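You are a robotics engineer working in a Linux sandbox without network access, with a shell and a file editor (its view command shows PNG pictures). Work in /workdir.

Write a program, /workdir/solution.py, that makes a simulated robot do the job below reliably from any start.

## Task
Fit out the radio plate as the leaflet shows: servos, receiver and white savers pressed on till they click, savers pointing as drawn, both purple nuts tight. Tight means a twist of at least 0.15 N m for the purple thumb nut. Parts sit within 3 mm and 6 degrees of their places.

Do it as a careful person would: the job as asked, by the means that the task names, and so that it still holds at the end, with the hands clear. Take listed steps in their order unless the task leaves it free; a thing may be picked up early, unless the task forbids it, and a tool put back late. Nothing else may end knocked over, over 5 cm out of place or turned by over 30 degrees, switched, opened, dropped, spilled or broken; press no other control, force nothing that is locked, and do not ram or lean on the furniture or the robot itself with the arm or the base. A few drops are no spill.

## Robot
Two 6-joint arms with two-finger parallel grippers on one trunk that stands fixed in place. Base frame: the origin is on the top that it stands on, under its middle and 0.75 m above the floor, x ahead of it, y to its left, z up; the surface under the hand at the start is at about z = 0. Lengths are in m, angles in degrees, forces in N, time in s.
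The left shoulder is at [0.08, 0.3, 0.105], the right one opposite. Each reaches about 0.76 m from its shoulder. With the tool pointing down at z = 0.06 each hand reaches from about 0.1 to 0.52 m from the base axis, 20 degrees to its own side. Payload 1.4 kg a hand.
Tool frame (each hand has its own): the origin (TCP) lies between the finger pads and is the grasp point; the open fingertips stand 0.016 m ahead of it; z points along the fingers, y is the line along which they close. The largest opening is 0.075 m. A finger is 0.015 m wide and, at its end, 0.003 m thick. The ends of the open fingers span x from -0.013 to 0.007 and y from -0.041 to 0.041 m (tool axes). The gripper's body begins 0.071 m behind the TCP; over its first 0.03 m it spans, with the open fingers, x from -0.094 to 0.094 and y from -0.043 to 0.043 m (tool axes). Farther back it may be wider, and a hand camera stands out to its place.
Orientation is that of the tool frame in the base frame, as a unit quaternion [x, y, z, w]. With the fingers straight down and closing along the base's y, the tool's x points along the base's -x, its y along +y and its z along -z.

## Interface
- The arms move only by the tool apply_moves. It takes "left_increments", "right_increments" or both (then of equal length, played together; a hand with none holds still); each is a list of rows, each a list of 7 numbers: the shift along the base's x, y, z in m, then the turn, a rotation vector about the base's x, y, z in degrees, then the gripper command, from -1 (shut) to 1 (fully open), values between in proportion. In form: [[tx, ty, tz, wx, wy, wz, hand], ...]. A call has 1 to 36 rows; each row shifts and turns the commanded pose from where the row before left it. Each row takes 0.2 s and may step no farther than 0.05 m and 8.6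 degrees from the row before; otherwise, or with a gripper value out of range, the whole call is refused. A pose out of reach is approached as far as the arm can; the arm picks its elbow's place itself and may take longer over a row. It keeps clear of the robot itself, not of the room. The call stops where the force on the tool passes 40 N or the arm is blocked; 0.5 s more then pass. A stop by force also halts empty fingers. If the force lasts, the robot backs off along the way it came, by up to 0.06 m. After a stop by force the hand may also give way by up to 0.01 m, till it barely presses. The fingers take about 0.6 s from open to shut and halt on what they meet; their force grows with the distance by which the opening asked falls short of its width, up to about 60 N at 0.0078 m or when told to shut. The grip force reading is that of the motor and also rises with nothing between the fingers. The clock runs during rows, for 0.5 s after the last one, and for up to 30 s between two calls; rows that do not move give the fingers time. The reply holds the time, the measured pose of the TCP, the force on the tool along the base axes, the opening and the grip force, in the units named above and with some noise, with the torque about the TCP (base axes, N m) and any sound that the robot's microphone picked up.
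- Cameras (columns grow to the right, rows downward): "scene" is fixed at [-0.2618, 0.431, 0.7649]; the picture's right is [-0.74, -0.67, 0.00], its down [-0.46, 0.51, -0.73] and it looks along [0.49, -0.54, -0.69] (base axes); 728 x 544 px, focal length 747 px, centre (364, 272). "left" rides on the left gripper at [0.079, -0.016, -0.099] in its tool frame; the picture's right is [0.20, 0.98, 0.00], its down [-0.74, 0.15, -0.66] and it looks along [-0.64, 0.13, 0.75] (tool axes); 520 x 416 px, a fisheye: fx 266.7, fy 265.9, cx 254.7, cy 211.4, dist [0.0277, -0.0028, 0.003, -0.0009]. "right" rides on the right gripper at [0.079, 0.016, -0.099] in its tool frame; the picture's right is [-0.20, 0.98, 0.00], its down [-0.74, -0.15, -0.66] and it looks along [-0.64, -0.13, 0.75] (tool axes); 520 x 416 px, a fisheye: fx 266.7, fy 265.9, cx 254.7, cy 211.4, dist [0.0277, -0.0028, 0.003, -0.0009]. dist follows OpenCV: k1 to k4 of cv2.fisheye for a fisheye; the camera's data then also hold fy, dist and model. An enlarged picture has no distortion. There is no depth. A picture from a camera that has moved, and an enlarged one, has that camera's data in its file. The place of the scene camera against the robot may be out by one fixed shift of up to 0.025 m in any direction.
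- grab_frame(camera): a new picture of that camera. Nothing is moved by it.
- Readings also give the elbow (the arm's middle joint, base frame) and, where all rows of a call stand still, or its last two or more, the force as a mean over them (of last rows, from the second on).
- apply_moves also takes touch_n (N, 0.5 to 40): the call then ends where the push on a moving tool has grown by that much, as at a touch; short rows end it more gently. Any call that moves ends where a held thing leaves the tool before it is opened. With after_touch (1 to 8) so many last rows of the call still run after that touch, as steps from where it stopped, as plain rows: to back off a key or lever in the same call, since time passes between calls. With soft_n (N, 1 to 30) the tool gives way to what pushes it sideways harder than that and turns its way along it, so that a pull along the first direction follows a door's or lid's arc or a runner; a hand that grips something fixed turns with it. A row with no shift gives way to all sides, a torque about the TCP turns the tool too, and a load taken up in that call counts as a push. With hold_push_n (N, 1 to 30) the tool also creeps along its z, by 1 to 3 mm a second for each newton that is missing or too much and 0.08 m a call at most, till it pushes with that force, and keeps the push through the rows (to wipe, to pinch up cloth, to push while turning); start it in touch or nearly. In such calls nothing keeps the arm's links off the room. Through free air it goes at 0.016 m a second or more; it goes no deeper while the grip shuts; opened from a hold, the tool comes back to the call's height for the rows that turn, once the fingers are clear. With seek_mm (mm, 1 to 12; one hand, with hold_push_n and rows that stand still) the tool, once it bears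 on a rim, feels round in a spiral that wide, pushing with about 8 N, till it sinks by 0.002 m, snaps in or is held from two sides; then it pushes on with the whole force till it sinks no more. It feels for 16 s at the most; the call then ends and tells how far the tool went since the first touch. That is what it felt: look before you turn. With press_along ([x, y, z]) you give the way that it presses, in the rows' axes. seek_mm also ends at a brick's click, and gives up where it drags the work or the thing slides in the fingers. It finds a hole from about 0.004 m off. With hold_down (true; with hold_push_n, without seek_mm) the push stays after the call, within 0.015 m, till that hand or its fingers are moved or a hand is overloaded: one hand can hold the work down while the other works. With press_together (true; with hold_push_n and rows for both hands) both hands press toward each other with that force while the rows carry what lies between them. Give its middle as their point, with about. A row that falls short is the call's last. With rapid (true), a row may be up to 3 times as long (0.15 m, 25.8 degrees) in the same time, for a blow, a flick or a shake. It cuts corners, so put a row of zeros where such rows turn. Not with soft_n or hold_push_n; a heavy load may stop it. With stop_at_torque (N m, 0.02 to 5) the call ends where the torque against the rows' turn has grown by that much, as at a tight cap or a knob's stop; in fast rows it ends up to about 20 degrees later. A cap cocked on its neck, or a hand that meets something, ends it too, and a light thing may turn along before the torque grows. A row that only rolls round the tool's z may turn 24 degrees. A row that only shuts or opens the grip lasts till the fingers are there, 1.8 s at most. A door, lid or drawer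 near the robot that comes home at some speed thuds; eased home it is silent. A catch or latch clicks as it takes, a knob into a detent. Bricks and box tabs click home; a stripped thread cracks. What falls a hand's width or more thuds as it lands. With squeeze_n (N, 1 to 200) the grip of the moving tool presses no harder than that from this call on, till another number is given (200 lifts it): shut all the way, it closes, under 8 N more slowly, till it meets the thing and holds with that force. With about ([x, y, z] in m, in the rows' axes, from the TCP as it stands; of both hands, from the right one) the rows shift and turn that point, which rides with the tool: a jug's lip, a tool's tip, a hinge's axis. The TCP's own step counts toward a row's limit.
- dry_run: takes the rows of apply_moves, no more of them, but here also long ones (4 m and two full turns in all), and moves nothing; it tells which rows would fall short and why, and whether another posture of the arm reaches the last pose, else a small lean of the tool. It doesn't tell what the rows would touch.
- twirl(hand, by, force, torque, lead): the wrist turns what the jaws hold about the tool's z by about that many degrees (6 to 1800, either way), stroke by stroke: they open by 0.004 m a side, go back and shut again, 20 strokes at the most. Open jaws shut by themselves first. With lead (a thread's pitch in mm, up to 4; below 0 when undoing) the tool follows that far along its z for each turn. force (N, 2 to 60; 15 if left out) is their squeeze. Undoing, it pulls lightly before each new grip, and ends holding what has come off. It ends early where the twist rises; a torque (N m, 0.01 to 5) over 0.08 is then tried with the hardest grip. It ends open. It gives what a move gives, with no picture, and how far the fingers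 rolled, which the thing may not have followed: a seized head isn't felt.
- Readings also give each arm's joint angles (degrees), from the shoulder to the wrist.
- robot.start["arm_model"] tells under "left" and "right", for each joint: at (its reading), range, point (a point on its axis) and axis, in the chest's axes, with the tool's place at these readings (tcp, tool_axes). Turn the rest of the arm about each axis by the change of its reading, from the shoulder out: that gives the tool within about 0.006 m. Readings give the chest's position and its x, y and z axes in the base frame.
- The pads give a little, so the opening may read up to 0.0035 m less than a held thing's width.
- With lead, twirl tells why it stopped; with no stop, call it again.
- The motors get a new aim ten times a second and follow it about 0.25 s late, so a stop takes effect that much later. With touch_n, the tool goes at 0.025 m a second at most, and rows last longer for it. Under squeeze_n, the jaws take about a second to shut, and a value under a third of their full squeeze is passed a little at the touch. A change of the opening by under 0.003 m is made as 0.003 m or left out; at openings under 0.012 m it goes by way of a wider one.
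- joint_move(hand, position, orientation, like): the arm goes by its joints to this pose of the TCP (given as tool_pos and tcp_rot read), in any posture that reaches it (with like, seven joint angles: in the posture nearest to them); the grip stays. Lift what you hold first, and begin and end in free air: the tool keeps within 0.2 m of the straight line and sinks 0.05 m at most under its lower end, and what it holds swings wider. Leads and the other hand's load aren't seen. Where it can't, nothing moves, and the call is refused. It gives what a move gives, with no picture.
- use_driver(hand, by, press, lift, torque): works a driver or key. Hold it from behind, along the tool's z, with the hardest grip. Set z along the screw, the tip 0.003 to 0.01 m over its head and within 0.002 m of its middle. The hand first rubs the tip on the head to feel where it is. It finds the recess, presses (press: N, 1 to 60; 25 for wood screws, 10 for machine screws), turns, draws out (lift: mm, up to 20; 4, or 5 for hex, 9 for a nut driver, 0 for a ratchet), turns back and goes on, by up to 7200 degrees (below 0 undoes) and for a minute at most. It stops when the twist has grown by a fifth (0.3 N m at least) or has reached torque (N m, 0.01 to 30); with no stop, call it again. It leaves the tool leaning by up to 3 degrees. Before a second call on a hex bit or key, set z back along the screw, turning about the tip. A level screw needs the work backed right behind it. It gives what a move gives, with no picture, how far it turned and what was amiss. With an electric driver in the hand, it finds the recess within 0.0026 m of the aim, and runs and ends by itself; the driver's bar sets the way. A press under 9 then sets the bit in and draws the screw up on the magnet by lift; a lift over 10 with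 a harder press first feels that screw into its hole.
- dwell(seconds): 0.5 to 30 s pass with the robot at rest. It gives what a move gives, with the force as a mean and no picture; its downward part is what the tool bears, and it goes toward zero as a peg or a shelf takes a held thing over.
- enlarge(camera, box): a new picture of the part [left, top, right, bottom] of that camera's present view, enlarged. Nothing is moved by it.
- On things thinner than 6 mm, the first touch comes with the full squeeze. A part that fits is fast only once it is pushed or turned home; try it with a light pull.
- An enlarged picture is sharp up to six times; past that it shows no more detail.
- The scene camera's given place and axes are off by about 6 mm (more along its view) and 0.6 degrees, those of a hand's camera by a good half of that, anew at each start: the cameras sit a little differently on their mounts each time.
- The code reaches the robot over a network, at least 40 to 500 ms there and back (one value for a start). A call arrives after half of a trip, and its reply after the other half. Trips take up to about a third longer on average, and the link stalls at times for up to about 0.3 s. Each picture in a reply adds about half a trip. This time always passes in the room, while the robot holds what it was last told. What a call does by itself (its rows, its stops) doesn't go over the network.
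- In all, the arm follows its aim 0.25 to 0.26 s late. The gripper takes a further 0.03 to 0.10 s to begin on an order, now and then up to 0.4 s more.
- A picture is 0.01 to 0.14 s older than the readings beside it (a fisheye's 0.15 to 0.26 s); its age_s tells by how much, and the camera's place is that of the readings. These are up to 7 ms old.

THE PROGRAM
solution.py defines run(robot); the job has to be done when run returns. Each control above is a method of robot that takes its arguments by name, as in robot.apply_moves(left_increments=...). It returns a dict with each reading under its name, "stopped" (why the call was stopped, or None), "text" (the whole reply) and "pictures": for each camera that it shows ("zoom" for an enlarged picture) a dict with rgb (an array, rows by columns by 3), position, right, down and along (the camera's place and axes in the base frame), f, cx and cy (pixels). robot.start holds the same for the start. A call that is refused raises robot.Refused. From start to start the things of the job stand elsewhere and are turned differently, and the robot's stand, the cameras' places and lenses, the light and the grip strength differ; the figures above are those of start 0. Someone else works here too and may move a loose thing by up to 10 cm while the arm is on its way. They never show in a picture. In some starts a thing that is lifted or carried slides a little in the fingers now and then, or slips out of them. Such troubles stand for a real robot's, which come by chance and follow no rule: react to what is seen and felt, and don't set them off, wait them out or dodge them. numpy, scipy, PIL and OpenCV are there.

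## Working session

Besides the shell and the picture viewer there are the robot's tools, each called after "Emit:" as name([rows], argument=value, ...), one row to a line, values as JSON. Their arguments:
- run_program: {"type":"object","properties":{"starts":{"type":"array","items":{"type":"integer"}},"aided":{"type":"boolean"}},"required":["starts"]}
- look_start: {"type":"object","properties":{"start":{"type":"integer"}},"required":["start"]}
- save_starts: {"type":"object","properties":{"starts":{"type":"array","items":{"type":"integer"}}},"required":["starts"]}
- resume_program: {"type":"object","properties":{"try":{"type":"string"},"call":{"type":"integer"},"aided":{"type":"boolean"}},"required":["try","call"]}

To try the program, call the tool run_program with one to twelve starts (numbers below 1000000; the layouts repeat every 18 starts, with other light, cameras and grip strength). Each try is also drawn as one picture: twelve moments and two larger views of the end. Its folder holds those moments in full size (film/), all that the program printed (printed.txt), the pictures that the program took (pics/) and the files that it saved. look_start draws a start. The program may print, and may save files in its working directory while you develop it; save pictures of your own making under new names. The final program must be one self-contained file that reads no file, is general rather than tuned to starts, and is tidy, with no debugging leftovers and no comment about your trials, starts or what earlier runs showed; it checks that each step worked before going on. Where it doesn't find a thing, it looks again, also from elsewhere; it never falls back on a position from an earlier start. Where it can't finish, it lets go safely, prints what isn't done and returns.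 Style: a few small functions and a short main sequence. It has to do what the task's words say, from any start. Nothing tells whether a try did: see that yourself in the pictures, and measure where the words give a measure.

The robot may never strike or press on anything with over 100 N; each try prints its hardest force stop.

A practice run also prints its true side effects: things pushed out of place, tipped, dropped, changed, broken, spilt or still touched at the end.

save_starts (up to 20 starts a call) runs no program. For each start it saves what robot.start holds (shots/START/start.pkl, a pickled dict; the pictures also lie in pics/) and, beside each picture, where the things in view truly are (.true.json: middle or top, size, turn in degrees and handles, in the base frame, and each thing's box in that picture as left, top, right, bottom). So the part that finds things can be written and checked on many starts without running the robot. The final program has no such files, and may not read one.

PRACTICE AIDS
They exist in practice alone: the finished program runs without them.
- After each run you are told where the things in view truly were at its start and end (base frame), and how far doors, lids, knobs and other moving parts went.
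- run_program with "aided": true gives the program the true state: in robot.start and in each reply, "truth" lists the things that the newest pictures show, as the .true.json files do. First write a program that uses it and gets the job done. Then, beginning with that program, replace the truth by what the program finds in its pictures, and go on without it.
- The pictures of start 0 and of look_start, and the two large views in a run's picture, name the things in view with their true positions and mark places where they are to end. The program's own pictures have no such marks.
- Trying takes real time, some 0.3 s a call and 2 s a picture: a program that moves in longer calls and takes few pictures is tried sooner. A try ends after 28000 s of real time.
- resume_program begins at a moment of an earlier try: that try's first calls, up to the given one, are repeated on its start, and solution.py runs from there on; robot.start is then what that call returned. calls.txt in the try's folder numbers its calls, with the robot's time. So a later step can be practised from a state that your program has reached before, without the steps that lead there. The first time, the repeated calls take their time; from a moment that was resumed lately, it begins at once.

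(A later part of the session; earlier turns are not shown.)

```bash
cd /workdir && ls && wc -l src/* && cat build.py dev.py
```

```text
__pycache__
build.py
core.py
dev.py
exp.py
fitdims.py
harness.py
mont.py
pics
py
refine.py
runs
shapes.py
shots
sol.py
solution.py
src
start0
tmp
vis.py
  125 src/a_geometry.py
  140 src/b_shapes.py
  219 src/c_vision.py
  173 src/d_arm.py
   95 src/e_room.py
  142 src/f_parts.py
  211 src/g_bench.py
  102 src/i_carry.py
   84 src/j_nuts.py
   56 src/k_main.py
 1347 total
import glob
open('/workdir/sol.py','w').write(''.join(open(f).read() for f in sorted(glob.glob('/workdir/src/*.py'))).rstrip()+'\n')
"""Development hooks: logging and overlays."""
import sys,time,os,pickle,traceback; sys.path.insert(0,'/workdir')
import sol
from sol import *
from harness import Log
from PIL import Image
np.set_printoptions(precision=1,suppress=True,linewidth=250)
U=np.r_[[MM]*3,[DEG]*3]
class S: n=0; robot=None; bench=None; step=0; truth={}
def say(*a):
    with open('log.txt','a') as f: print('[%d]'%S.robot.n,*a,file=f)
sol.say=say; sol.U=U
def overlay(tag,view,items,screens=()):
    img=view.rgb.copy()
    for shape,T in items:
        for u in visible_edges(shape,T,view,screens)[1]: cv2.circle(img,tuple(np.round(u*16).astype(int)),10,(0,255,0),-1,cv2.LINE_AA,4)
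    cv2.putText(img,'%d %s'%(S.robot.n,tag),(3,16),0,.55,(255,0,255),2)
    os.makedirs('ov',exist_ok=True); Image.fromarray(img).save('ov/%04d_%s.jpg'%(S.robot.n,tag.split()[0]),quality=85)
best={}
_M=Match.__init__
def M(self,sightings,start,prior,expected=None,screens=(),**k):
    _M(self,sightings,start,prior,expected,screens,**k)
    if 'm' not in best or self.score>best['m'].score: best.update(m=self,s=sightings,screens=screens,n=S.robot.n)
Match.__init__=M
def watch(cls,name,show):
    f=getattr(cls,name)
    def g(*a,**k):
        best.clear(); out=None; t=time.time(); ok=False
        try:
            out=f(*a,**k); ok=True; return out
        finally:
            if 'm' in best:
                m=best['m']; shape,view=best['s'][0]; overlay('%s %.2f'%(name,m.score),view,[(shape,m.pose)],best['screens'])
                if name.startswith('see'):
                    pic={k:v for k,v in S.pic.items() if k!='rgb'}
                    with open('fits.pkl','ab') as f_: pickle.dump(dict(n=S.robot.n,what=name,shape=getattr(shape,'tag','plate'),pic=pic,cam=view.pose,pose=m.pose,score=m.score,plate=a[0].plate,tool=a[1].tool,width=a[1].width),f_)
                say(name,'score %.2f/%d'%(m.score,m.support),show(out,*a) if ok else 'FAILED','%.1fs'%(time.time()-t))
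    setattr(cls,name,g)
watch(Arm,'find_mount',lambda o,arm:gap(arm.given_mount,arm.mount)/U)
watch(Bench,'find_plate',lambda o,b:b.state[12:]/[MM,MM,DEG])
watch(Bench,'identify',lambda o,b,c,part,s:part.name)
watch(Bench,'see_plate',lambda o,b,arm,*a:(gap(b.plate,o)/U,b.state[12:]/[MM,MM,DEG],arm.offsets/DEG))
watch(Bench,'see_loose',lambda o,b,arm,part,*a:part.middle/MM)
watch(Bench,'see_held',lambda o,b,arm,part,held:gap(held,o)/U)
_call=Arm.call
PLAIN=('stops so far','left_','right_','chest','t:','right joints','left joints')
def call(self,control,**k):
    r=_call(self,control,**k); extra=[l for l in r['text'].split('\n') if not l.startswith(PLAIN)]
    if extra: say('  >>',control,' | '.join(extra))
    return r
Arm.call=call
def wrap(robot):
    S.robot=Log(robot); return S.robot
def tell(robot,*keys):
    r=robot.grab_frame(camera='scene')
    say('truth',[(t['name'][:9],t['centre'],t['yaw'],t['tilt']) for t in r.get('truth',[]) if t['name'].startswith(keys)])
_View=View.__init__
def V(self,picture,cam):
    _View(self,picture,cam); S.pic=picture
View.__init__=V
_Part=Part.__init__
def P_(self,name,shape,*a,**k):
    _Part(self,name,shape,*a,**k); shape.tag=name.split()[1]
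Part.__init__=P_
_off=Carry.offset
def off(self,place):
    o=_off(self,place); say('OFF',self.part.name[:8],o/U,'F',self.arm.reply[self.arm.side+'_contact_force']); return o
Carry.offset=off
_press=Arm.press
def press(self,f): say('press',f); _press(self,f)
Arm.press=press
def mapimg(b,name):
    o=b.obstacles(); img=np.zeros((*GRID_SIZE,3),np.uint8); img[b.bare]=(200,170,110); img[~b.bare]=np.clip(o.unseen[~b.bare,None]*[900,0,0]+60,0,255); img[o.known>0]=(0,0,255)
    Image.fromarray(img[::-1,::-1][60:430,130:800]).save(name)
def checkpoint(tag,b):
    hold=[b.scene,*b.arms]; r=b.scene.robot
    for a in hold: a.robot=None
    pickle.dump(b,open('ck_%s.pkl'%tag,'wb')); say('CHECKPOINT',tag)
    for a in hold: a.robot=r
def restore(robot,run,tag):
    """The bench as saved, with freshly built parts."""
    b=pickle.load(open('/workdir/runs/%s/ck_%s.pkl'%(run,tag),'rb'))
    for a in [b.scene,*b.arms]: a.robot=robot
    return b
_attempt=sol.attempt
def attempt(bench,step,*a):
    if S.step==0 and getattr(S,'resume',None):
        old=restore(S.robot,S.resume[0],S.resume[1])
        for p,q in zip(bench.parts,old.parts): p.pose,p.place,p.turned=q.pose,q.place,getattr(q,'turned',0)
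        old.parts=bench.parts; bench.__dict__.update(old.__dict__)
    S.step+=1; S.bench=bench
    if getattr(S,'resume',None) and S.step<=S.resume[1]: return
    if S.step>getattr(S,'last',99): raise Setback('stop asked')
    say('STEP',S.step,'t',max(x.reply['t'] for x in bench.arms)); _attempt(bench,step,*a); checkpoint(S.step,bench)
    if S.step==1:
        mapimg(bench,'map.png'); T=S.robot.start.get('truth',[])
        for p in bench.parts:
            if p.pose is None: say('FOUND',p.name,None); continue
            c=[t for t in T if t['name'].startswith(p.colour)]
            if c:
                t=min(c,key=lambda t:norm(p.middle-t['centre'])); say('FOUND',p.name,(p.middle-t['centre'])/MM,'yaw %d'%((np.arctan2(*p.pose[1::-1,1])/DEG-90-t['yaw']+180)%360-180))
sol.attempt=attempt
def go(robot,last=99,resume=None):
    S.last,S.resume=last,resume
    try: sol.run(wrap(robot))
    except Exception: say(traceback.format_exc()); print(traceback.format_exc()[-600:])
```

```bash
cd /workdir && cat src/a_geometry.py src/b_shapes.py
```

```text
"""Fits out the radio plate: servos, receiver, battery, bar, thumb nuts and servo savers.

Models of the parts are matched to the edges in enlarged pictures. The plate serves to calibrate
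the arms, and every part is measured in the fingers, against the plate, before it is put in.
"""
from functools import cached_property, lru_cache
from itertools import product

import cv2
import numpy as np
from scipy.ndimage import distance_transform_edt, median_filter
from scipy.spatial import ConvexHull
from scipy.spatial.transform import Rotation

MM, DEG = 0.001, np.pi / 180
X, Y, Z = np.eye(3)


class Setback(Exception):
    """A step did not work out; the part in question is looked for and tried again."""


# ---------------------------------------------------------------- poses

def turn(vector):
    return cv2.Rodrigues(np.asarray(vector, float))[0]


def pose(place=(0, 0, 0), axes=np.eye(3)):
    T = np.eye(4)
    T[:3, :3], T[:3, 3] = axes, place
    return T


def flat(x, y, yaw=0.0, z=0.0):
    return pose((x, y, z), turn(yaw * Z))


def inv(T):
    return pose(-T[:3, :3].T @ T[:3, 3], T[:3, :3].T)


def put(T, points):
    return np.asarray(points) @ T[:3, :3].T + T[:3, 3]


def gap(A, B):
    """The shift and the turn that take pose A to pose B."""
    return np.r_[B[:3, 3] - A[:3, 3], Rotation.from_matrix(B[:3, :3] @ A[:3, :3].T).as_rotvec()]


def nudge(T, step):
    return pose(T[:3, 3] + step[:3], turn(step[3:]) @ T[:3, :3])


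def raised(T, height):
    return pose(T[:3, 3] + height * Z, T[:3, :3])


def turned(T, vector, about):
    return pose(about, turn(vector)) @ pose(-np.asarray(about)) @ T


def norm(vectors):
    return np.linalg.norm(vectors, axis=-1)


def unit(vectors):
    return vectors / (norm(vectors)[..., None] + 1e-12)


def trust(shift_mm, turn_deg):
    """Information matrix of a pose that is known to within these standard deviations."""
    return np.diag(np.r_[np.ones(3) * shift_mm * MM, np.ones(3) * turn_deg * DEG] ** -2.0)


# ---------------------------------------------------------------- kinematics

ARM_BASE = {"left": np.array([0.06, 0.3, 0.105]), "right": np.array([0.06, -0.3, 0.105])}
JOINT_RANGE = np.radians([[-145, 145], [-88, 118], [22, 175], [-88, 88], [2, 178], [-118, 118]])
SHOULDER, UPPER_ARM, FOREARM, WRIST = 0.02, 0.264, np.array([0.245, 0, 0.06]), 0.074
WRIST_TO_TCP = np.array([-0.044, 0, -0.1663])
DOWN = np.diag([-1.0, 1, -1])


def linkage(side, q):
    """Pose of the tool, and a point on each joint's axis with that axis."""
    base = turn(q[0] * Z)
    upper = base @ turn(q[1] * Y)
    fore = upper @ turn((q[2] - np.pi / 2) * Y)
    wrist = fore @ turn((q[3] - np.pi / 2) * Y)
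    hand = wrist @ turn((np.pi / 2 - q[4]) * X) @ turn(-q[5] * Z)
    points = np.cumsum([ARM_BASE[side], SHOULDER * base[:, 0], UPPER_ARM * upper[:, 2], fore @ FOREARM,
                        -WRIST * wrist[:, 2], np.zeros(3)], axis=0)
    axes = np.array([Z, base[:, 1], base[:, 1], base[:, 1], -wrist[:, 0], -hand[:, 2]])
    return pose(points[5] + hand @ WRIST_TO_TCP, hand @ DOWN), points, axes


def tool_at(side, q):
    return linkage(side, q)[0]


def jacobian(side, q):
    T, points, axes = linkage(side, q)
    return np.vstack([np.cross(axes, T[:3, 3] - points).T, axes.T])


def joints_for(side, T):
    """Joint angles for a tool pose; out of reach, the elbow comes out straight and so out of range."""
    hand = T[:3, :3] @ DOWN
    centre = T[:3, 3] - hand @ WRIST_TO_TCP - ARM_BASE[side]
    swing = np.arctan2(centre[1], centre[0])
    M = turn(-swing * Z) @ hand
    pitch = np.arctan2(M[0, 2], M[2, 2])
    out = np.hypot(centre[0], centre[1]) - SHOULDER + WRIST * np.sin(pitch)
    up = centre[2] + WRIST * np.cos(pitch)
    a, b, d = UPPER_ARM, np.hypot(FOREARM[0], FOREARM[2]), np.hypot(out, up)
    at_shoulder, at_elbow, sideways = np.arccos(np.clip(
        [(a * a + d * d - b * b) / (2 * a * d), (a * a + b * b - d * d) / (2 * a * b), -M[1, 2]], -1, 1))
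    shoulder = np.arctan2(out, up) - at_shoulder
    elbow = np.pi - at_elbow + np.arctan2(FOREARM[2], FOREARM[0])
    return np.array([swing, shoulder, elbow, pitch + np.pi - shoulder - elbow, sideways,
                     -np.arctan2(M[1, 0], M[1, 1])])


# ---------------------------------------------------------------- models (sizes in mm)

def rectangle(x, y, half_x, half_y):
    return np.array([x, y]) + np.array([[-1, -1], [1, -1], [1, 1], [-1, 1]]) * [half_x, half_y]


def circle(x, y, radius, count=48, start=0.0, end=None):
    a = np.linspace(start, 2 * np.pi if end is None else end, count, endpoint=end is not None)
    return np.c_[x + radius * np.cos(a), y + radius * np.sin(a)]


class Shape:
    """Convex solids, and points along their edges, each with its direction, its two faces and its rounding."""

    def __init__(self, spacing):
        self.spacing, self.axes = spacing, np.eye(3)
        self.corners, self.planes, self.edges = [], [], np.zeros((0, 15))

    def line(self, a, b, face, other_face, crease, weight, radius=0.0):
        length = norm(np.subtract(b, a))
        count = max(1, int(np.ceil(length / self.spacing - 0.3)))
        points = np.linspace(a, b, 2 * count + 1)[1::2] @ self.axes.T * MM
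        rest = np.r_[(np.array([np.subtract(b, a) / length, face, other_face]) @ self.axes.T).ravel(),
                     crease / (1 + 3 * abs(radius)), weight * min(1, length / count / self.spacing), radius * MM]
        self.edges = np.vstack([self.edges, np.c_[points, np.tile(rest, (count, 1))]])

    def rim(self, outline, z, weight, up=1, out=1, radius=0.0):
        for a, b in zip(outline, np.roll(outline, -1, 0)) if weight else ():
            along = unit(b - a)
            self.line([*a, z], [*b, z], up * Z, [out * along[1], -out * along[0], 0], True, weight, radius)
        return self

    def loft(self, low, high, weight, creases=True, radius=0.0):
        """The solid between two outlines in space, with the edges that join them."""
        faces = unit(np.cross(np.roll(high, -1, 0) - low, high - np.roll(low, -1, 0)))
        faces *= np.sign(faces[0] @ (low[0] - low.mean(0)))
        for a, b, face, other in zip(low, high, faces, np.roll(faces, 1, 0)):
            self.line(a, b, face, other, creases and face @ other < 0.5, weight, radius)
        every = max(1, len(low) // 16)
        self.corners.append(np.vstack([low[::every], high[::every]]) @ self.axes.T * MM)
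        self.planes.append(np.unique(ConvexHull(self.corners[-1]).equations.round(7), axis=0))
        return faces

    def prism(self, outline, bottom, top, weights=(1, 1, 1), radius=0.0):
        """The weights are those of the top, foot and side edges."""
        self.rim(outline, top, weights[0], radius=radius).rim(outline, bottom, weights[1], up=-1, radius=radius)
        self.loft(*(np.c_[outline, np.full(len(outline), z)] for z in (bottom, top)), weights[2], radius=radius)
        return self

    @property
    def hull(self):
        return np.vstack(self.corners)

    @property
    def middle(self):
        return (self.hull.min(0) + self.hull.max(0)) / 2


DECK, STUD_TOP = 42.0, 90.0


def plate_shape():
    shape = Shape(2.5).prism(rectangle(0, 0, 100, 48), 0, 10, (0.5, 0.2, 0.3), 0.5)
    shape.prism(rectangle(0, 0, 96, 43.9), DECK - 2, DECK, (1, 0, 0))
    for x in (-74, -30):
        shape.rim(rectangle(x, 0, 10.3, 20.35), DECK, 0.5, out=-1)
    for x, half_x, half_y, top in ((14, 16.5, 21.5, 49.5), (66, 18.2, 29.7, 52.5)):
        shape.prism(rectangle(x, 0, half_x, half_y), DECK, top, (1.5, 1.5, 1.5))
    for y in (-35, 35):
        shape.prism(circle(66, y, 2.55, 24), DECK, STUD_TOP, (0, 0, 1))
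    return shape


def servo_shape():
    shape = Shape(1.0).prism(rectangle(0, 0, 10, 20), 0.3, 38, radius=0.7)
    for y in (-23, 23):
        shape.prism(rectangle(0, y, 9.5, 4), 26, 28.5, radius=0.6)
    shape.prism(circle(0, -10, 6.6), 38, 40, (0.7, 0, 0.7))
    shape.prism(circle(0, -10, 2.8, 24), 40, 43.8, (2, 1, 2), 0.3)
    return shape.rim(rectangle(0, 10.1, 9.75, 6.15), 38, 1.5)


def receiver_shape():
    shape = Shape(1.0).prism(rectangle(0, 0, 13, 18), 0, 17, radius=1.4)
    return shape.rim(rectangle(0, 11.3, 10, 4.2), 17.2, 2)


def battery_shape():
    shape = Shape(1.2)
    shape.axes = turn(np.pi / 2 * X)
    corners = [circle(x, z, 7.5, 8, k * np.pi / 2, (k + 1) * np.pi / 2)
               for k, (x, z) in enumerate(np.roll(rectangle(0, 14.5, 7, 7), 2, 0))]
    return shape.prism(np.vstack(corners), -26, 26, radius=0.3)


def bar_shape():
    shape = Shape(1.2).prism(rectangle(0, 0, 9, 44), 0, 8, radius=1.0)
    for y in (-35, 35):
        shape.rim(circle(0, y, 2.85, 24), 8, 3, out=-1).rim(circle(0, y, 2.85, 24), 0, 3, up=-1, out=-1)
    return shape


def nut_shape():
    shape = Shape(0.8).prism(circle(0, 0, 12.45), 4.3, 15, radius=1.2).prism(circle(0, 0, 6.5), 0, 4.3, (0, 1, 1))
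    return shape.rim(circle(0, 0, 2.8, 24), 15, 3, out=-1).rim(circle(0, 0, 2.8, 24), 0, 3, up=-1, out=-1)


def saver_shape():
    shape = Shape(0.7).prism(circle(0, 0, 7.55), 0, 11.2, radius=0.2)
    shape.prism(np.vstack([circle(0, -21, 3, 9, np.pi, 2 * np.pi), [[4.5, -5], [-4.5, -5]]]), 0, 3.2, radius=0.3)
    for y in (-13, -17, -21):
        shape.rim(circle(0, y, 0.87, 8), 3.2, 2, out=-1)
    return shape.rim(circle(0, 0, 2.37, 24), 12, 2, out=-1)


FINGERTIP = 16 * MM
FINGER_SECTIONS = ((16, 5.2, -7, 0.1, 2.9), (-10.9, 5.3, -26.8, 0.1, 7.6), (-40, 5.6, -57.5, 3.1, 19.5),
                   (-71, 6, -90, 3.1, 28))  # z, front, back, inner and outer face


def finger_sections(opening, sign):
    return [np.array([[x, sign * (opening / MM / 2 + y), z]
                      for x, y in ((front, inner), (front, outer), (back, outer), (back, inner))])
            for z, front, back, inner, outer in FINGER_SECTIONS]


def fingers_shape(opening):
    shape = Shape(1.0)
    for sign in (1, -1):
        tip, middle, root, _ = finger_sections(opening, sign)
        faces = shape.loft(tip, middle, 1, creases=False)
        shape.loft(middle, root, 0.7, creases=False)
        for a, b, face in zip(tip, np.roll(tip, -1, 0), faces):
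            shape.line(a, b, face, Z, False, 3)
    return shape


PLATE = plate_shape()
```

```bash
cd /workdir && cat src/c_vision.py
```

```text
# ---------------------------------------------------------------- matching models to pictures

def given_pose(picture):
    u, _, v = np.linalg.svd(np.c_[picture["right"], picture["down"], picture["along"]])
    return pose(picture["position"], u @ v)


class View:
    """A picture with its lens and the camera's pose."""

    def __init__(self, picture, camera_pose):
        self.rgb, self.pose = picture["rgb"], camera_pose
        self.focal = np.array([picture["f"], picture.get("fy", picture["f"])])
        self.centre = np.array([picture["cx"], picture["cy"]])
        self.size = np.array(self.rgb.shape[1::-1])
        self.fisheye = np.r_[picture["dist"][::-1], 1] if picture.get("model") == "fisheye" else None
        self.edge_maps = {}

    @cached_property
    def tones(self):
        """Lightness, redness and blueness."""
        root = np.sqrt(cv2.GaussianBlur(self.rgb.astype(np.float32), (0, 0), 0.9) + 6)
        red, green, blue, light = *root.transpose(2, 0, 1), root.mean(2)
        return np.dstack([light, 18 * (red - green) / light, 18 * (blue - (red + green) / 2) / light])

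    @cached_property
    def colour(self):
        """Hue and strength of colour as a complex number, made up for what bright light washes out."""
        return (self.tones[..., 1] + 1j * self.tones[..., 2]) / (16.4 - self.tones[..., 0].clip(8)) ** 0.42

    @property
    def eye(self):
        return self.pose[:3, 3]

    def pixels(self, points):
        local = (np.asarray(points) - self.eye) @ self.pose[:3, :3]
        if self.fisheye is None:
            return local[..., :2] / np.maximum(local[..., 2:], 1e-6) * self.focal + self.centre
        angle = np.arctan2(norm(local[..., :2]), local[..., 2])[..., None]
        return unit(local[..., :2]) * angle * np.polyval(self.fisheye, angle ** 2) * self.focal + self.centre

    def ray(self, pixel):
        off = (np.asarray(pixel) - self.centre) / self.focal
        if self.fisheye is None:
            return self.pose[:3, :3] @ unit(np.r_[off, 1])
        angle = norm(off)
        for _ in range(5):
            angle = norm(off) / np.polyval(self.fisheye, angle ** 2)
        return self.pose[:3, :3] @ np.r_[unit(off) * np.sin(angle), np.cos(angle)]

    def on_level(self, pixel, z):
        ray = self.ray(pixel)
        return self.eye + ray / max(ray[2] / (z - self.eye[2]), 0.1)

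    def inside(self, pixels):
        return np.all((pixels > 3) & (pixels < self.size - 4), axis=-1)

    def sample(self, image, points, outside):
        """The image's values where these points show."""
        pixels = self.pixels(points)
        column, row = np.moveaxis(pixels.round().clip(0, self.size - 1).astype(int), -1, 0)
        return np.where(self.inside(pixels), image[row, column], outside)

    def edge_map(self, scale):
        """For twelve directions, how clearly an edge runs across each, at a coarser scale."""
        if scale not in self.edge_maps:
            small = cv2.resize(cv2.GaussianBlur(self.tones, (0, 0), 0.5 * scale), None, fx=1 / scale, fy=1 / scale,
                               interpolation=cv2.INTER_AREA)
            gx, gy = cv2.Sobel(small, -1, 1, 0) / 8, cv2.Sobel(small, -1, 0, 1) / 8
            maps = np.array([norm(gx * np.cos(a) + gy * np.sin(a)) for a in np.arange(12) * np.pi / 12], np.float32)
            maps = np.maximum(maps - 0.7 * np.roll(maps, 6, 0), 0)
            self.edge_maps[scale] = maps / (maps + 0.6)
        return self.edge_maps[scale]


def hidden(points, eye, shape):
    """Which points the shape's solids hide from the eye, all in the shape's frame."""
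    result = np.zeros(len(points), bool)
    for planes in shape.planes:
        rate = (eye - points) @ planes[:, :3].T + 1e-12
        crossing = -(points @ planes[:, :3].T + planes[:, 3]) / rate
        result |= np.where(rate < 0, crossing, 0).max(1).clip(0) < np.where(rate > 0, crossing, 1).min(1).clip(None, 1)
    return result


def visible_edges(shape, T, view, screens=()):
    """Points on the edges that show: their places, pixels, directions in the picture, and weights."""
    eye, edges = put(inv(T), view.eye), shape.edges
    facing = [((eye - edges[:, :3]) * edges[:, k:k + 3]).sum(1) > 0 for k in (6, 9)]
    outline = facing[0] != facing[1]
    weights = edges[:, 13] * np.where(outline, 1, 0.5 * (facing[0] & facing[1]) * edges[:, 12])
    edges, outline, weights = edges[weights > 0], outline[weights > 0, None], weights[weights > 0]
    outward = (edges[:, 6:9] + edges[:, 9:12]) / (1 + (edges[:, 6:9] * edges[:, 9:12]).sum(1))[:, None]
    grazing = np.cross(edges[:, 3:6], eye - edges[:, :3])
    bulge = unit(np.where(outline, grazing * np.sign((grazing * outward).sum(1))[:, None], outward))
    points = put(T, edges[:, :3] + edges[:, 14:] * (bulge - outward))
    pixels = view.pixels(points)
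    keep = view.inside(pixels) & ~hidden(edges[:, :3] + outward * 0.25 * MM, eye, shape)
    for screen, screen_pose in screens:
        keep &= ~hidden(put(inv(screen_pose), points), put(inv(screen_pose), view.eye), screen)
    along = unit(view.pixels(points + 1e-4 * edges[:, 3:6] @ T[:3, :3].T) - pixels)
    return points[keep], pixels[keep], along[keep], weights[keep]


def nearest_edges(view, pixels, along, spread):
    """How far across each expected edge the picture's edge lies, and how clear that is."""
    reach = int(2.5 * spread) + 3
    steps = np.arange(-reach, reach + 1.0)
    line = pixels[:, None] + steps[:, None] * (along[:, None, ::-1] * [-1, 1])
    profile = sum(cv2.remap(view.tones, (line + k * along[:, None]).astype(np.float32), None, cv2.INTER_LINEAR,
                            borderMode=cv2.BORDER_REPLICATE) for k in (-1.5, 0, 1.5)) / 3
    slope = norm(profile[:, 2:] - profile[:, :-2]) / 2
    before, here, after = slope[:, :-2], slope[:, 1:-1], slope[:, 2:]
    clear = np.where((here >= before) & (here > after), here ** 2 / (here ** 2 + 0.13), 0)
    offsets = steps[2:-2] + np.clip(0.5 * (before - after) / np.minimum(before - 2 * here + after, -1e-6), -0.5, 0.5)
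    best = np.arange(len(pixels)), (clear * np.exp(-0.5 * (steps[2:-2] / spread) ** 2)).argmax(1)
    return offsets[best], clear[best]


class Match:
    """A model's pose, drawn to the edges of pictures from `start`; `prior` tells how well `expected` is known."""

    def __init__(self, sightings, start, prior, expected=None, screens=(), spreads=(7, 4.5, 3, 2, 1.4, 1.2, 1.2)):
        self.pose, self.score, self.support, self.info = start, 0.0, 0.0, prior
        for spread in spreads:
            rows = [self.compare(shape, view, screens, spread) for shape, view in sightings]
            slopes, offsets, clear, weights = (np.concatenate(column) for column in zip(*rows))
            if weights.sum() < 8:
                self.score = 0.0
                return
            pull, step = prior @ gap(self.pose, start if expected is None else expected), np.zeros(6)
            for _ in range(5):
                w = weights * clear / (1 + ((offsets - slopes @ step) / (0.6 * spread)) ** 2) ** 2 / (1.5 * spread) ** 2
                self.info = slopes.T @ (slopes * w[:, None]) + prior
                step = np.linalg.solve(self.info, slopes.T @ (w * offsets) + pull)
            self.pose, self.support = nudge(self.pose, step), weights.sum()
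            self.score = (weights * clear * np.exp(-0.5 * (offsets - slopes @ step) ** 2)).sum() / self.support

    def compare(self, shape, view, screens, spread):
        points, pixels, along, weights = visible_edges(shape, self.pose, view, screens)
        if not len(points):
            return np.zeros((0, 6)), weights, weights, weights
        across = along[:, ::-1] * [-1, 1]
        slopes = np.stack([((view.pixels(points + 1e-5 * axis) - pixels) * across).sum(1) / 1e-5 for axis in (X, Y, Z)], 1)
        offsets, clear = nearest_edges(view, pixels, along, spread)
        return np.c_[slopes, np.cross(points - self.pose[:3, 3], slopes)], offsets, clear, weights


def slide(shape, T, view, reach, scale, screens=()):
    """Slides the model's edges over the picture: the best overlap, and the pixel where its middle then lies."""
    _, pixels, along, weights = visible_edges(shape, T, view, screens)
    middle, maps, r = view.pixels(put(T, shape.middle)), view.edge_map(scale), int(reach / scale) + 1
    if weights.sum() < 8:
        return 0.0, middle
    directions = np.round(np.arctan2(along[:, 0], -along[:, 1]) / np.pi * 12).astype(int) % 12
    cells, index = np.unique(np.c_[directions, ((pixels + 0.5) / scale).astype(int)], axis=0, return_inverse=True)
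    total = np.zeros((2 * r + 1, 2 * r + 1), np.float32)
    for (direction, x, y), weight in zip(cells, np.bincount(index.ravel(), weights)):
        window = maps[direction, max(0, y - r):y + r + 1, max(0, x - r):x + r + 1]
        total[max(0, r - y):, max(0, r - x):][:window.shape[0], :window.shape[1]] += weight * window
    y, x = np.unravel_index(total.argmax(), total.shape)
    return total[y, x] / (weights.sum() + 10), middle + (np.array([x, y]) - r) * scale


def recognise(shape, guesses, view, reach, prior, screens=(), expected=None, finalists=4):
    """The best match among guessed poses, each of which may be off sideways by `reach` metres."""
    pixels_per_metre = view.focal[0] / norm(put(guesses[0], shape.middle) - view.eye)
    scale = int(np.clip(pixels_per_metre * np.ptp(shape.hull, axis=0).max() / 45, 1, 6))
    ranked = []
    for T in guesses:
        overlap, pixel = slide(shape, T, view, reach * pixels_per_metre, scale, screens)
        middle = put(T, shape.middle)
        ranked.append((overlap, pose(view.on_level(pixel, middle[2]) - middle) @ T))
    ranked.sort(key=lambda entry: -entry[0])
    return max((Match([(shape, view)], T, prior, expected, screens) for _, T in ranked[:finalists]),
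               key=lambda match: match.score)


# ---------------------------------------------------------------- telling things by their colour

HUES = {"wood": (-62, 20, 0), "blue": (119, 25, 0.6), "purple": (35, 30, 0.9), "red": (-31, 10, 2.2),
        "orange": (-55, 11, 3.7), "yellow": (-82, 13, 3.3), "green": (-150, 35, 0.5)}  # hue, leeway, least strength


def coloured(view, name):
    if name == "white":
        small = cv2.resize(view.tones, None, fx=0.25, fy=0.25, interpolation=cv2.INTER_AREA)
        around = cv2.resize(median_filter(small, (13, 13, 1)), tuple(view.size))
        return (view.tones[..., 2] > 0.55 * around[..., 2]) & (view.tones[..., 0] > around[..., 0])
    hue, leeway, least = HUES[name]
    return (np.abs(np.angle(view.colour * np.exp(-1j * hue * DEG))) < leeway * DEG) & (np.abs(view.colour) > least)


def wood_in(view, table_points):
    """The pixels that are coloured as the table is at these points."""
    light, colour = view.tones[..., 0], view.colour
    samples = view.sample(colour, table_points, 0)[view.sample(coloured(view, "wood"), table_points, False)]
    if len(samples) < 500:
        return np.zeros(light.shape, bool)
    ratio = colour / np.percentile(np.abs(samples), 60) / np.exp(1j * np.median(np.angle(samples)))
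    return (np.abs(np.angle(ratio)) < 14 * DEG) & (np.abs(ratio) > 0.7) & (np.abs(ratio) < 1.45 + (light - 13.5).clip(0) / 2)


def patches(view, wood, colour, shape):
    """Places on the table where a patch of the colour and about the shape's size lies amid wood, the likeliest first."""
    mask = cv2.morphologyEx(coloured(view, colour).astype(np.uint8), cv2.MORPH_CLOSE, np.ones((3, 3)))
    count, labels, stats, middles = cv2.connectedComponentsWithStats(mask)
    area, found = ConvexHull(shape.hull).area / 4, []
    for k in np.flatnonzero(stats[1:, 4] > 12) + 1:
        place = view.on_level(middles[k], 0.01)
        pixels_per_metre = view.focal[0] / norm(place - view.eye)
        size = stats[k, 4] / pixels_per_metre ** 2 / area
        if 0.15 < size < 2 and -0.05 < place[0] < 0.7 and abs(place[1]) < 0.8:
            distance = cv2.distanceTransform((labels != k).astype(np.uint8), cv2.DIST_L2, 3) / pixels_per_metre
            amid_wood = wood[(distance > 6 * MM) & (distance < 14 * MM)].mean()
            found += [(amid_wood * min(size, 1 / size), place)] * int(amid_wood > (0.55 if colour == "white" else 0.3))
    return [place for _, place in sorted(found, key=lambda entry: -entry[0])]
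```

```bash
cd /workdir && cat src/d_arm.py src/e_room.py
```

```text
# ---------------------------------------------------------------- one arm with its camera

FULL_OPENING = 0.075
JOINT_PLAY = np.radians([[-0.42, -1.4, -1.25, -0.6, -0.65, -0.58], [0.42, 0.95, 0.55, 0.95, 0.75, 0.6]])
GIVE = np.array([2.5, 8, 6, 4, 4, 4])


def between(a, b, step):
    """Evenly spaced joint angles from a (left out) to b."""
    return list(np.linspace(a, b, int(np.abs(b - a).max() / step) + 2)[1:])


class Arm:
    """Works in true poses: the joints' offsets are allowed for, and so is their friction."""

    def __init__(self, robot, side):
        self.robot, self.side, self.reply = robot, side, robot.start
        self.offsets, self.joint_play, self.opening, self.snaps = np.zeros(6), JOINT_PLAY.copy(), FULL_OPENING, 0
        self.aim = self.read_pose = self.pose_in(robot.start)
        self.lens = robot.start["pictures"][side]
        self.given_mount = self.mount = inv(self.read_pose) @ given_pose(self.lens)
        self.home, self.parked, self.calibrated, self.carry = self.joints, True, False, None

    def pose_in(self, reply):
        return pose(reply[self.side + "_tool_pos"], Rotation.from_quat(reply[self.side + "_tcp_rot"]).as_matrix())

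    def call(self, control, **arguments):
        self.reply = getattr(self.robot, control)(**arguments)
        self.read_pose, self.snaps = self.pose_in(self.reply), self.snaps + ("heard: snap" in self.reply["text"])
        return self.reply

    @property
    def joints(self):
        return joints_for(self.side, self.read_pose) + self.offsets

    @property
    def tool(self):
        return tool_at(self.side, self.joints)

    @property
    def width(self):
        return self.reply[self.side + "_width"]

    @property
    def screens(self):
        return [(fingers_shape(self.width), self.tool)]

    def reaches(self, T, margin=4 * DEG):
        """Joint angles for a tool pose, or None."""
        q = joints_for(self.side, T)
        read = q - self.offsets
        return q if np.all((read > JOINT_RANGE[:, 0] + margin) & (read < JOINT_RANGE[:, 1] - margin)) else None

    def play(self, rows, **options):
        """Plays rows of steps; tells whether all of them ran."""
        grip = 2 * self.opening / FULL_OPENING - 1
        reply = self.call("apply_moves", **{self.side + "_increments": [[*row, grip] for row in rows]}, **options)
        complete = not reply["stopped"] and "out of reach" not in reply["text"]
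        if not complete or "hold_push_n" in options:
            self.relax()
        return complete

    def relax(self):
        """Makes the pose that the arm is in its command, after the robot has changed that by itself."""
        self.call("joint_move", hand=self.side, position=list(self.read_pose[:3, 3]),
                  orientation=list(Rotation.from_matrix(self.read_pose[:3, :3]).as_quat()),
                  like=list(self.reply[self.side + "_joint angles"]))
        self.aim = self.read_pose

    def send(self, commands, **options):
        """Plays joint commands; tells whether all of them ran."""
        rows = []
        for q in commands:
            step = gap(self.aim, tool_at(self.side, np.clip(q - self.offsets, *(JOINT_RANGE + [DEG, -DEG]).T)))
            count = int(max(norm(step[:3]) / 0.045, norm(step[3:]) / (8 * DEG))) + 1
            rows += [np.r_[step[:3], step[3:] / DEG] / count] * count
            self.aim = nudge(self.aim, step)
        return all(self.play(rows[first:first + 36], **options) for first in range(0, len(rows), 36))

    def follow(self, path, **options):
        """Moves through true joint angles. A joint first gives a little, then slips, so its command leads it."""
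        q = self.joints
        lead = joints_for(self.side, self.aim) + self.offsets - q
        low, high = np.minimum(self.joint_play[0], lead), np.maximum(self.joint_play[1], lead)
        commands = []
        for step in np.diff([q, *path], axis=0):
            if np.abs(step).max() > DEG:
                low, high = self.joint_play
            q, lead = q + step, np.clip(lead + GIVE * step, low, high)
            commands.append(q + lead)
        return self.send(commands + commands[-1:] * 3, **options)

    def glide(self, T, pace=6 * MM, **options):
        """Moves the tool in a straight line."""
        start = self.tool
        step = gap(start, T)
        count = int(max(norm(step[:3]) / pace, norm(step[3:]) / (3 * DEG))) + 1
        return self.follow([joints_for(self.side, nudge(start, step * (k + 1) / count)) for k in range(count)], **options)

    def land(self, T, tolerance, tries=6):
        """Comes down on T with a short run-up of every joint, learning their play, till it is near enough sideways."""
        q = joints_for(self.side, T)
        run_up = np.linalg.solve(jacobian(self.side, q), [0, 0, -10 * MM, 0, 0, 0])
        run_up[[0, 1, 4, 5]] = np.maximum(run_up[[0, 1, 4, 5]], 0) + DEG
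        way = (run_up > 0).astype(int), np.arange(6)
        for attempt in range(tries):
            back = run_up + np.sign(run_up) * np.ptp(JOINT_PLAY, axis=0)
            if not self.send([q + self.joint_play[way] - back * k for k in (1, 1, 0.8, 0.6, 0.4, 0.3, 0.2, 0.1, 0.05, 0, 0)]):
                return
            self.joint_play[way] += 0.6 * np.clip(q - self.joints, -0.6 * DEG, 0.6 * DEG)
            self.joint_play = self.joint_play.clip(JOINT_PLAY - 0.8 * DEG, JOINT_PLAY + 0.8 * DEG)
            if norm(gap(self.tool, T)[:3] * [1, 1, 0.35]) < tolerance * (1 + 0.12 * attempt):
                return

    def press(self, force):
        """Pushes along the tool for a moment, and eases off again."""
        self.play(np.zeros((12, 6)), hold_push_n=force)

    def grip(self, opening, **options):
        self.opening = min(opening, FULL_OPENING)
        self.play(np.zeros((3, 6)), **options)

    def view(self, picture):
        self.read_pose = given_pose(picture) @ inv(self.given_mount)
        return View(picture, self.tool @ self.mount)

    def picture(self):
        return self.view(self.robot.grab_frame(camera=self.side)["pictures"][self.side])

    def zoom(self, points, margin):
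        """An enlarged picture of these points and `margin` metres around them."""
        whole = View(self.lens, self.tool @ self.mount)
        return self.view(enlarged(self.robot, self.side, whole, points, margin))

    def find_mount(self):
        """Finds how the camera sits on the hand from the outline of the fingers."""
        sightings = []
        for opening in (0.015, 0.042, FULL_OPENING):
            self.grip(opening)
            shape = fingers_shape(self.width)
            tips = shape.hull[shape.hull[:, 2] > -0.02]
            picture = enlarged(self.robot, self.side, View(self.lens, self.mount), tips, 8 * MM)
            sightings.append((shape, View(picture, self.mount)))
        shape, view = sightings[0]
        guesses = [pose(self.mount[:3, 2] * depth * MM) for depth in (-10, -5, 0, 5, 10)]
        starts = [recognise(shape, [T], view, 10 * MM, trust(4, 0.3)).pose for T in guesses]
        match = max((Match(sightings, T, trust(4, 0.3), np.eye(4)) for T in starts), key=lambda match: match.score)
        self.mount = inv(match.pose) @ self.mount
        return match


class SceneCamera:
    screens = []

    def __init__(self, robot):
        self.robot, self.lens = robot, robot.start["pictures"]["scene"]
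        self.pose = given_pose(self.lens)

    def picture(self):
        return View(self.robot.grab_frame(camera="scene")["pictures"]["scene"], self.pose)

    def zoom(self, points, margin):
        return View(enlarged(self.robot, "scene", View(self.lens, self.pose), points, margin), self.pose)


def enlarged(robot, camera, whole, points, margin):
    pixels = whole.pixels(points).clip(0, whole.size - 1)
    half = np.ptp(pixels, axis=0).max() / 2 + margin * whole.focal[0] / norm(np.mean(points, axis=0) - whole.eye)
    half = np.clip(half, 42, whole.size[1] / 2 - 1)
    middle = ((pixels.min(0) + pixels.max(0)) / 2).clip(half, whole.size - 1 - half)
    return robot.enlarge(camera=camera, box=[int(v) for v in (*middle - half, *middle + half)])["pictures"]["zoom"]


# ---------------------------------------------------------------- keeping clear of things

CELL, GRID_START, GRID_SIZE = 2 * MM, np.array([-0.3, -0.9]), np.array([560, 850])
GRID = np.dstack([*np.meshgrid(*(GRID_START[k] + CELL * np.arange(GRID_SIZE[k]) for k in (0, 1)), indexing="ij"),
                  np.zeros(GRID_SIZE)])
ROBOT_BODY = (Shape(1e3).prism(circle(0, 0, 50, 16), 0, 110).prism(circle(0, 0, 32, 16), 0, 800)
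              .prism(circle(60, 300, 48, 16), 0, 150).prism(circle(60, -300, 48, 16), 0, 150))
HAND_BODY = MM * np.array([*product(np.linspace(-94, 6, 6), np.linspace(-45, 45, 5), [-71]),
                           *product((78, 100), (-30, 0, 30), (-94, -120)),
                           *((x, y, z) for x, y in circle(-44, 0, 40, 8) for z in (-120, -190))])


def cells(points):
    return tuple(((points[:, :2] - GRID_START) / CELL).round().astype(int).clip(0, GRID_SIZE - 1).T)


def disc(radius):
    return cv2.getStructuringElement(cv2.MORPH_ELLIPSE, (2 * round(radius / CELL) + 1,) * 2)


def height_map(things):
    heights = np.zeros(GRID_SIZE, np.float32)
    for top, corners in sorted(((put(T, c)[:, 2].max(), put(T, c)) for shape, T in things for c in shape.corners),
                               key=lambda entry: entry[0]):
        cv2.fillConvexPoly(heights, cv2.convexHull(np.int32(cells(corners)[::-1]).T.copy()), float(top))
    return heights


@lru_cache
def hand_points(opening):
    points = [HAND_BODY]
    for sections in (finger_sections(opening, sign) for sign in (1, -1)):
        points += [np.linspace(a, b, 6).reshape(-1, 3) * MM for a, b in zip(sections, sections[1:])]
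    return np.vstack(points)


class Obstacles:
    """Known things as a height map. What is not seen to be bare table counts as a heap that may be there."""

    def __init__(self, things, bare):
        self.known = height_map([(ROBOT_BODY, np.eye(4)), *things])
        self.near = cv2.dilate(self.known, disc(12 * MM)) + 12 * MM
        depth = distance_transform_edt(~bare, sampling=(0.3 * CELL, CELL))
        self.unseen = np.where(depth > 0, 0.03 + depth + depth ** 2 / 0.01, 0)
        self.room = distance_transform_edt(bare & (self.known == 0), sampling=CELL)

    def risk(self, side, q, points):
        """How deep the arm, with these points in the tool's frame, is in known things, and how risky it stands."""
        T, joints, axes = linkage(side, q)
        points = put(T, points)
        upper_arm = unit(joints[2] - joints[1])
        from_upper_arm = norm(points - joints[1] - np.outer(((points - joints[1]) @ upper_arm).clip(0, UPPER_ARM), upper_arm))
        bulges = [joint + way * 0.045 * axes[1] - 0.03 * Z for joint in (joints[2], joints[4] - 0.07 * axes[4])
                  for way in (1, -1)]
        points = np.vstack([points, bulges])
        at, height = cells(points), points[:, 2]
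        unseen = self.unseen[cells(np.maximum(points, [0.14, -9, -9]))]
        return (max((self.known[at] - height).max(), 0.045 - from_upper_arm.min()),
                (self.near[at] - height).clip(0).sum() / 0.2 + (unseen - height).clip(0, 0.08).sum() / 0.05)


def lifted(arm, q, height):
    """Joint angles that bring the tool up to a height, leaning it outward as far as that takes."""
    T = tool_at(arm.side, q)
    T = raised(T, max(0, height - T[2, 3]))
    for lean, pull in product(range(0, 50, 5), (0, 0.02, 0.05)):
        swing = turn(q[0] * Z)
        higher = arm.reaches(pose(T[:3, 3] - pull * swing[:, 0], turn(-lean * DEG * swing[:, 1]) @ T[:3, :3]))
        if higher is not None:
            return higher
    return q


def route(arm, goal, obstacles, points):
    """The least risky of a few ways to the goal: direct, lifted, and by way of a posture over the work."""
    start, ways = arm.joints, []
    for height in (0, 0.09, 0.13, 0.17, 0.22):
        first, last = lifted(arm, start, height), lifted(arm, goal, height)
        ways.append([first, last])
        for swing in ((first[0] + last[0]) / 2, np.copysign(0.5, -ARM_BASE[arm.side][1])):
            hub = np.r_[swing, 0, 85 * DEG, 70 * DEG, 90 * DEG]
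            ways.append([first, np.r_[hub, first[5]], np.r_[hub, last[5]], last])
            ways.append([first, np.r_[hub, (first[5] + last[5]) / 2], last])

    def path(way):
        stops = [start, *way, goal]
        return [q for a, b in zip(stops, stops[1:]) if np.abs(a - b).max() > 0.1 * DEG for q in between(a, b, 4 * DEG)]

    def cost(steps):
        depth, risk = np.array([obstacles.risk(arm.side, q, points) for q in steps]).T
        return (depth.clip(0) / MM).sum() + risk.sum() + 0.02 * len(steps)

    return min((path(way) or [goal] for way in ways), key=cost)
```

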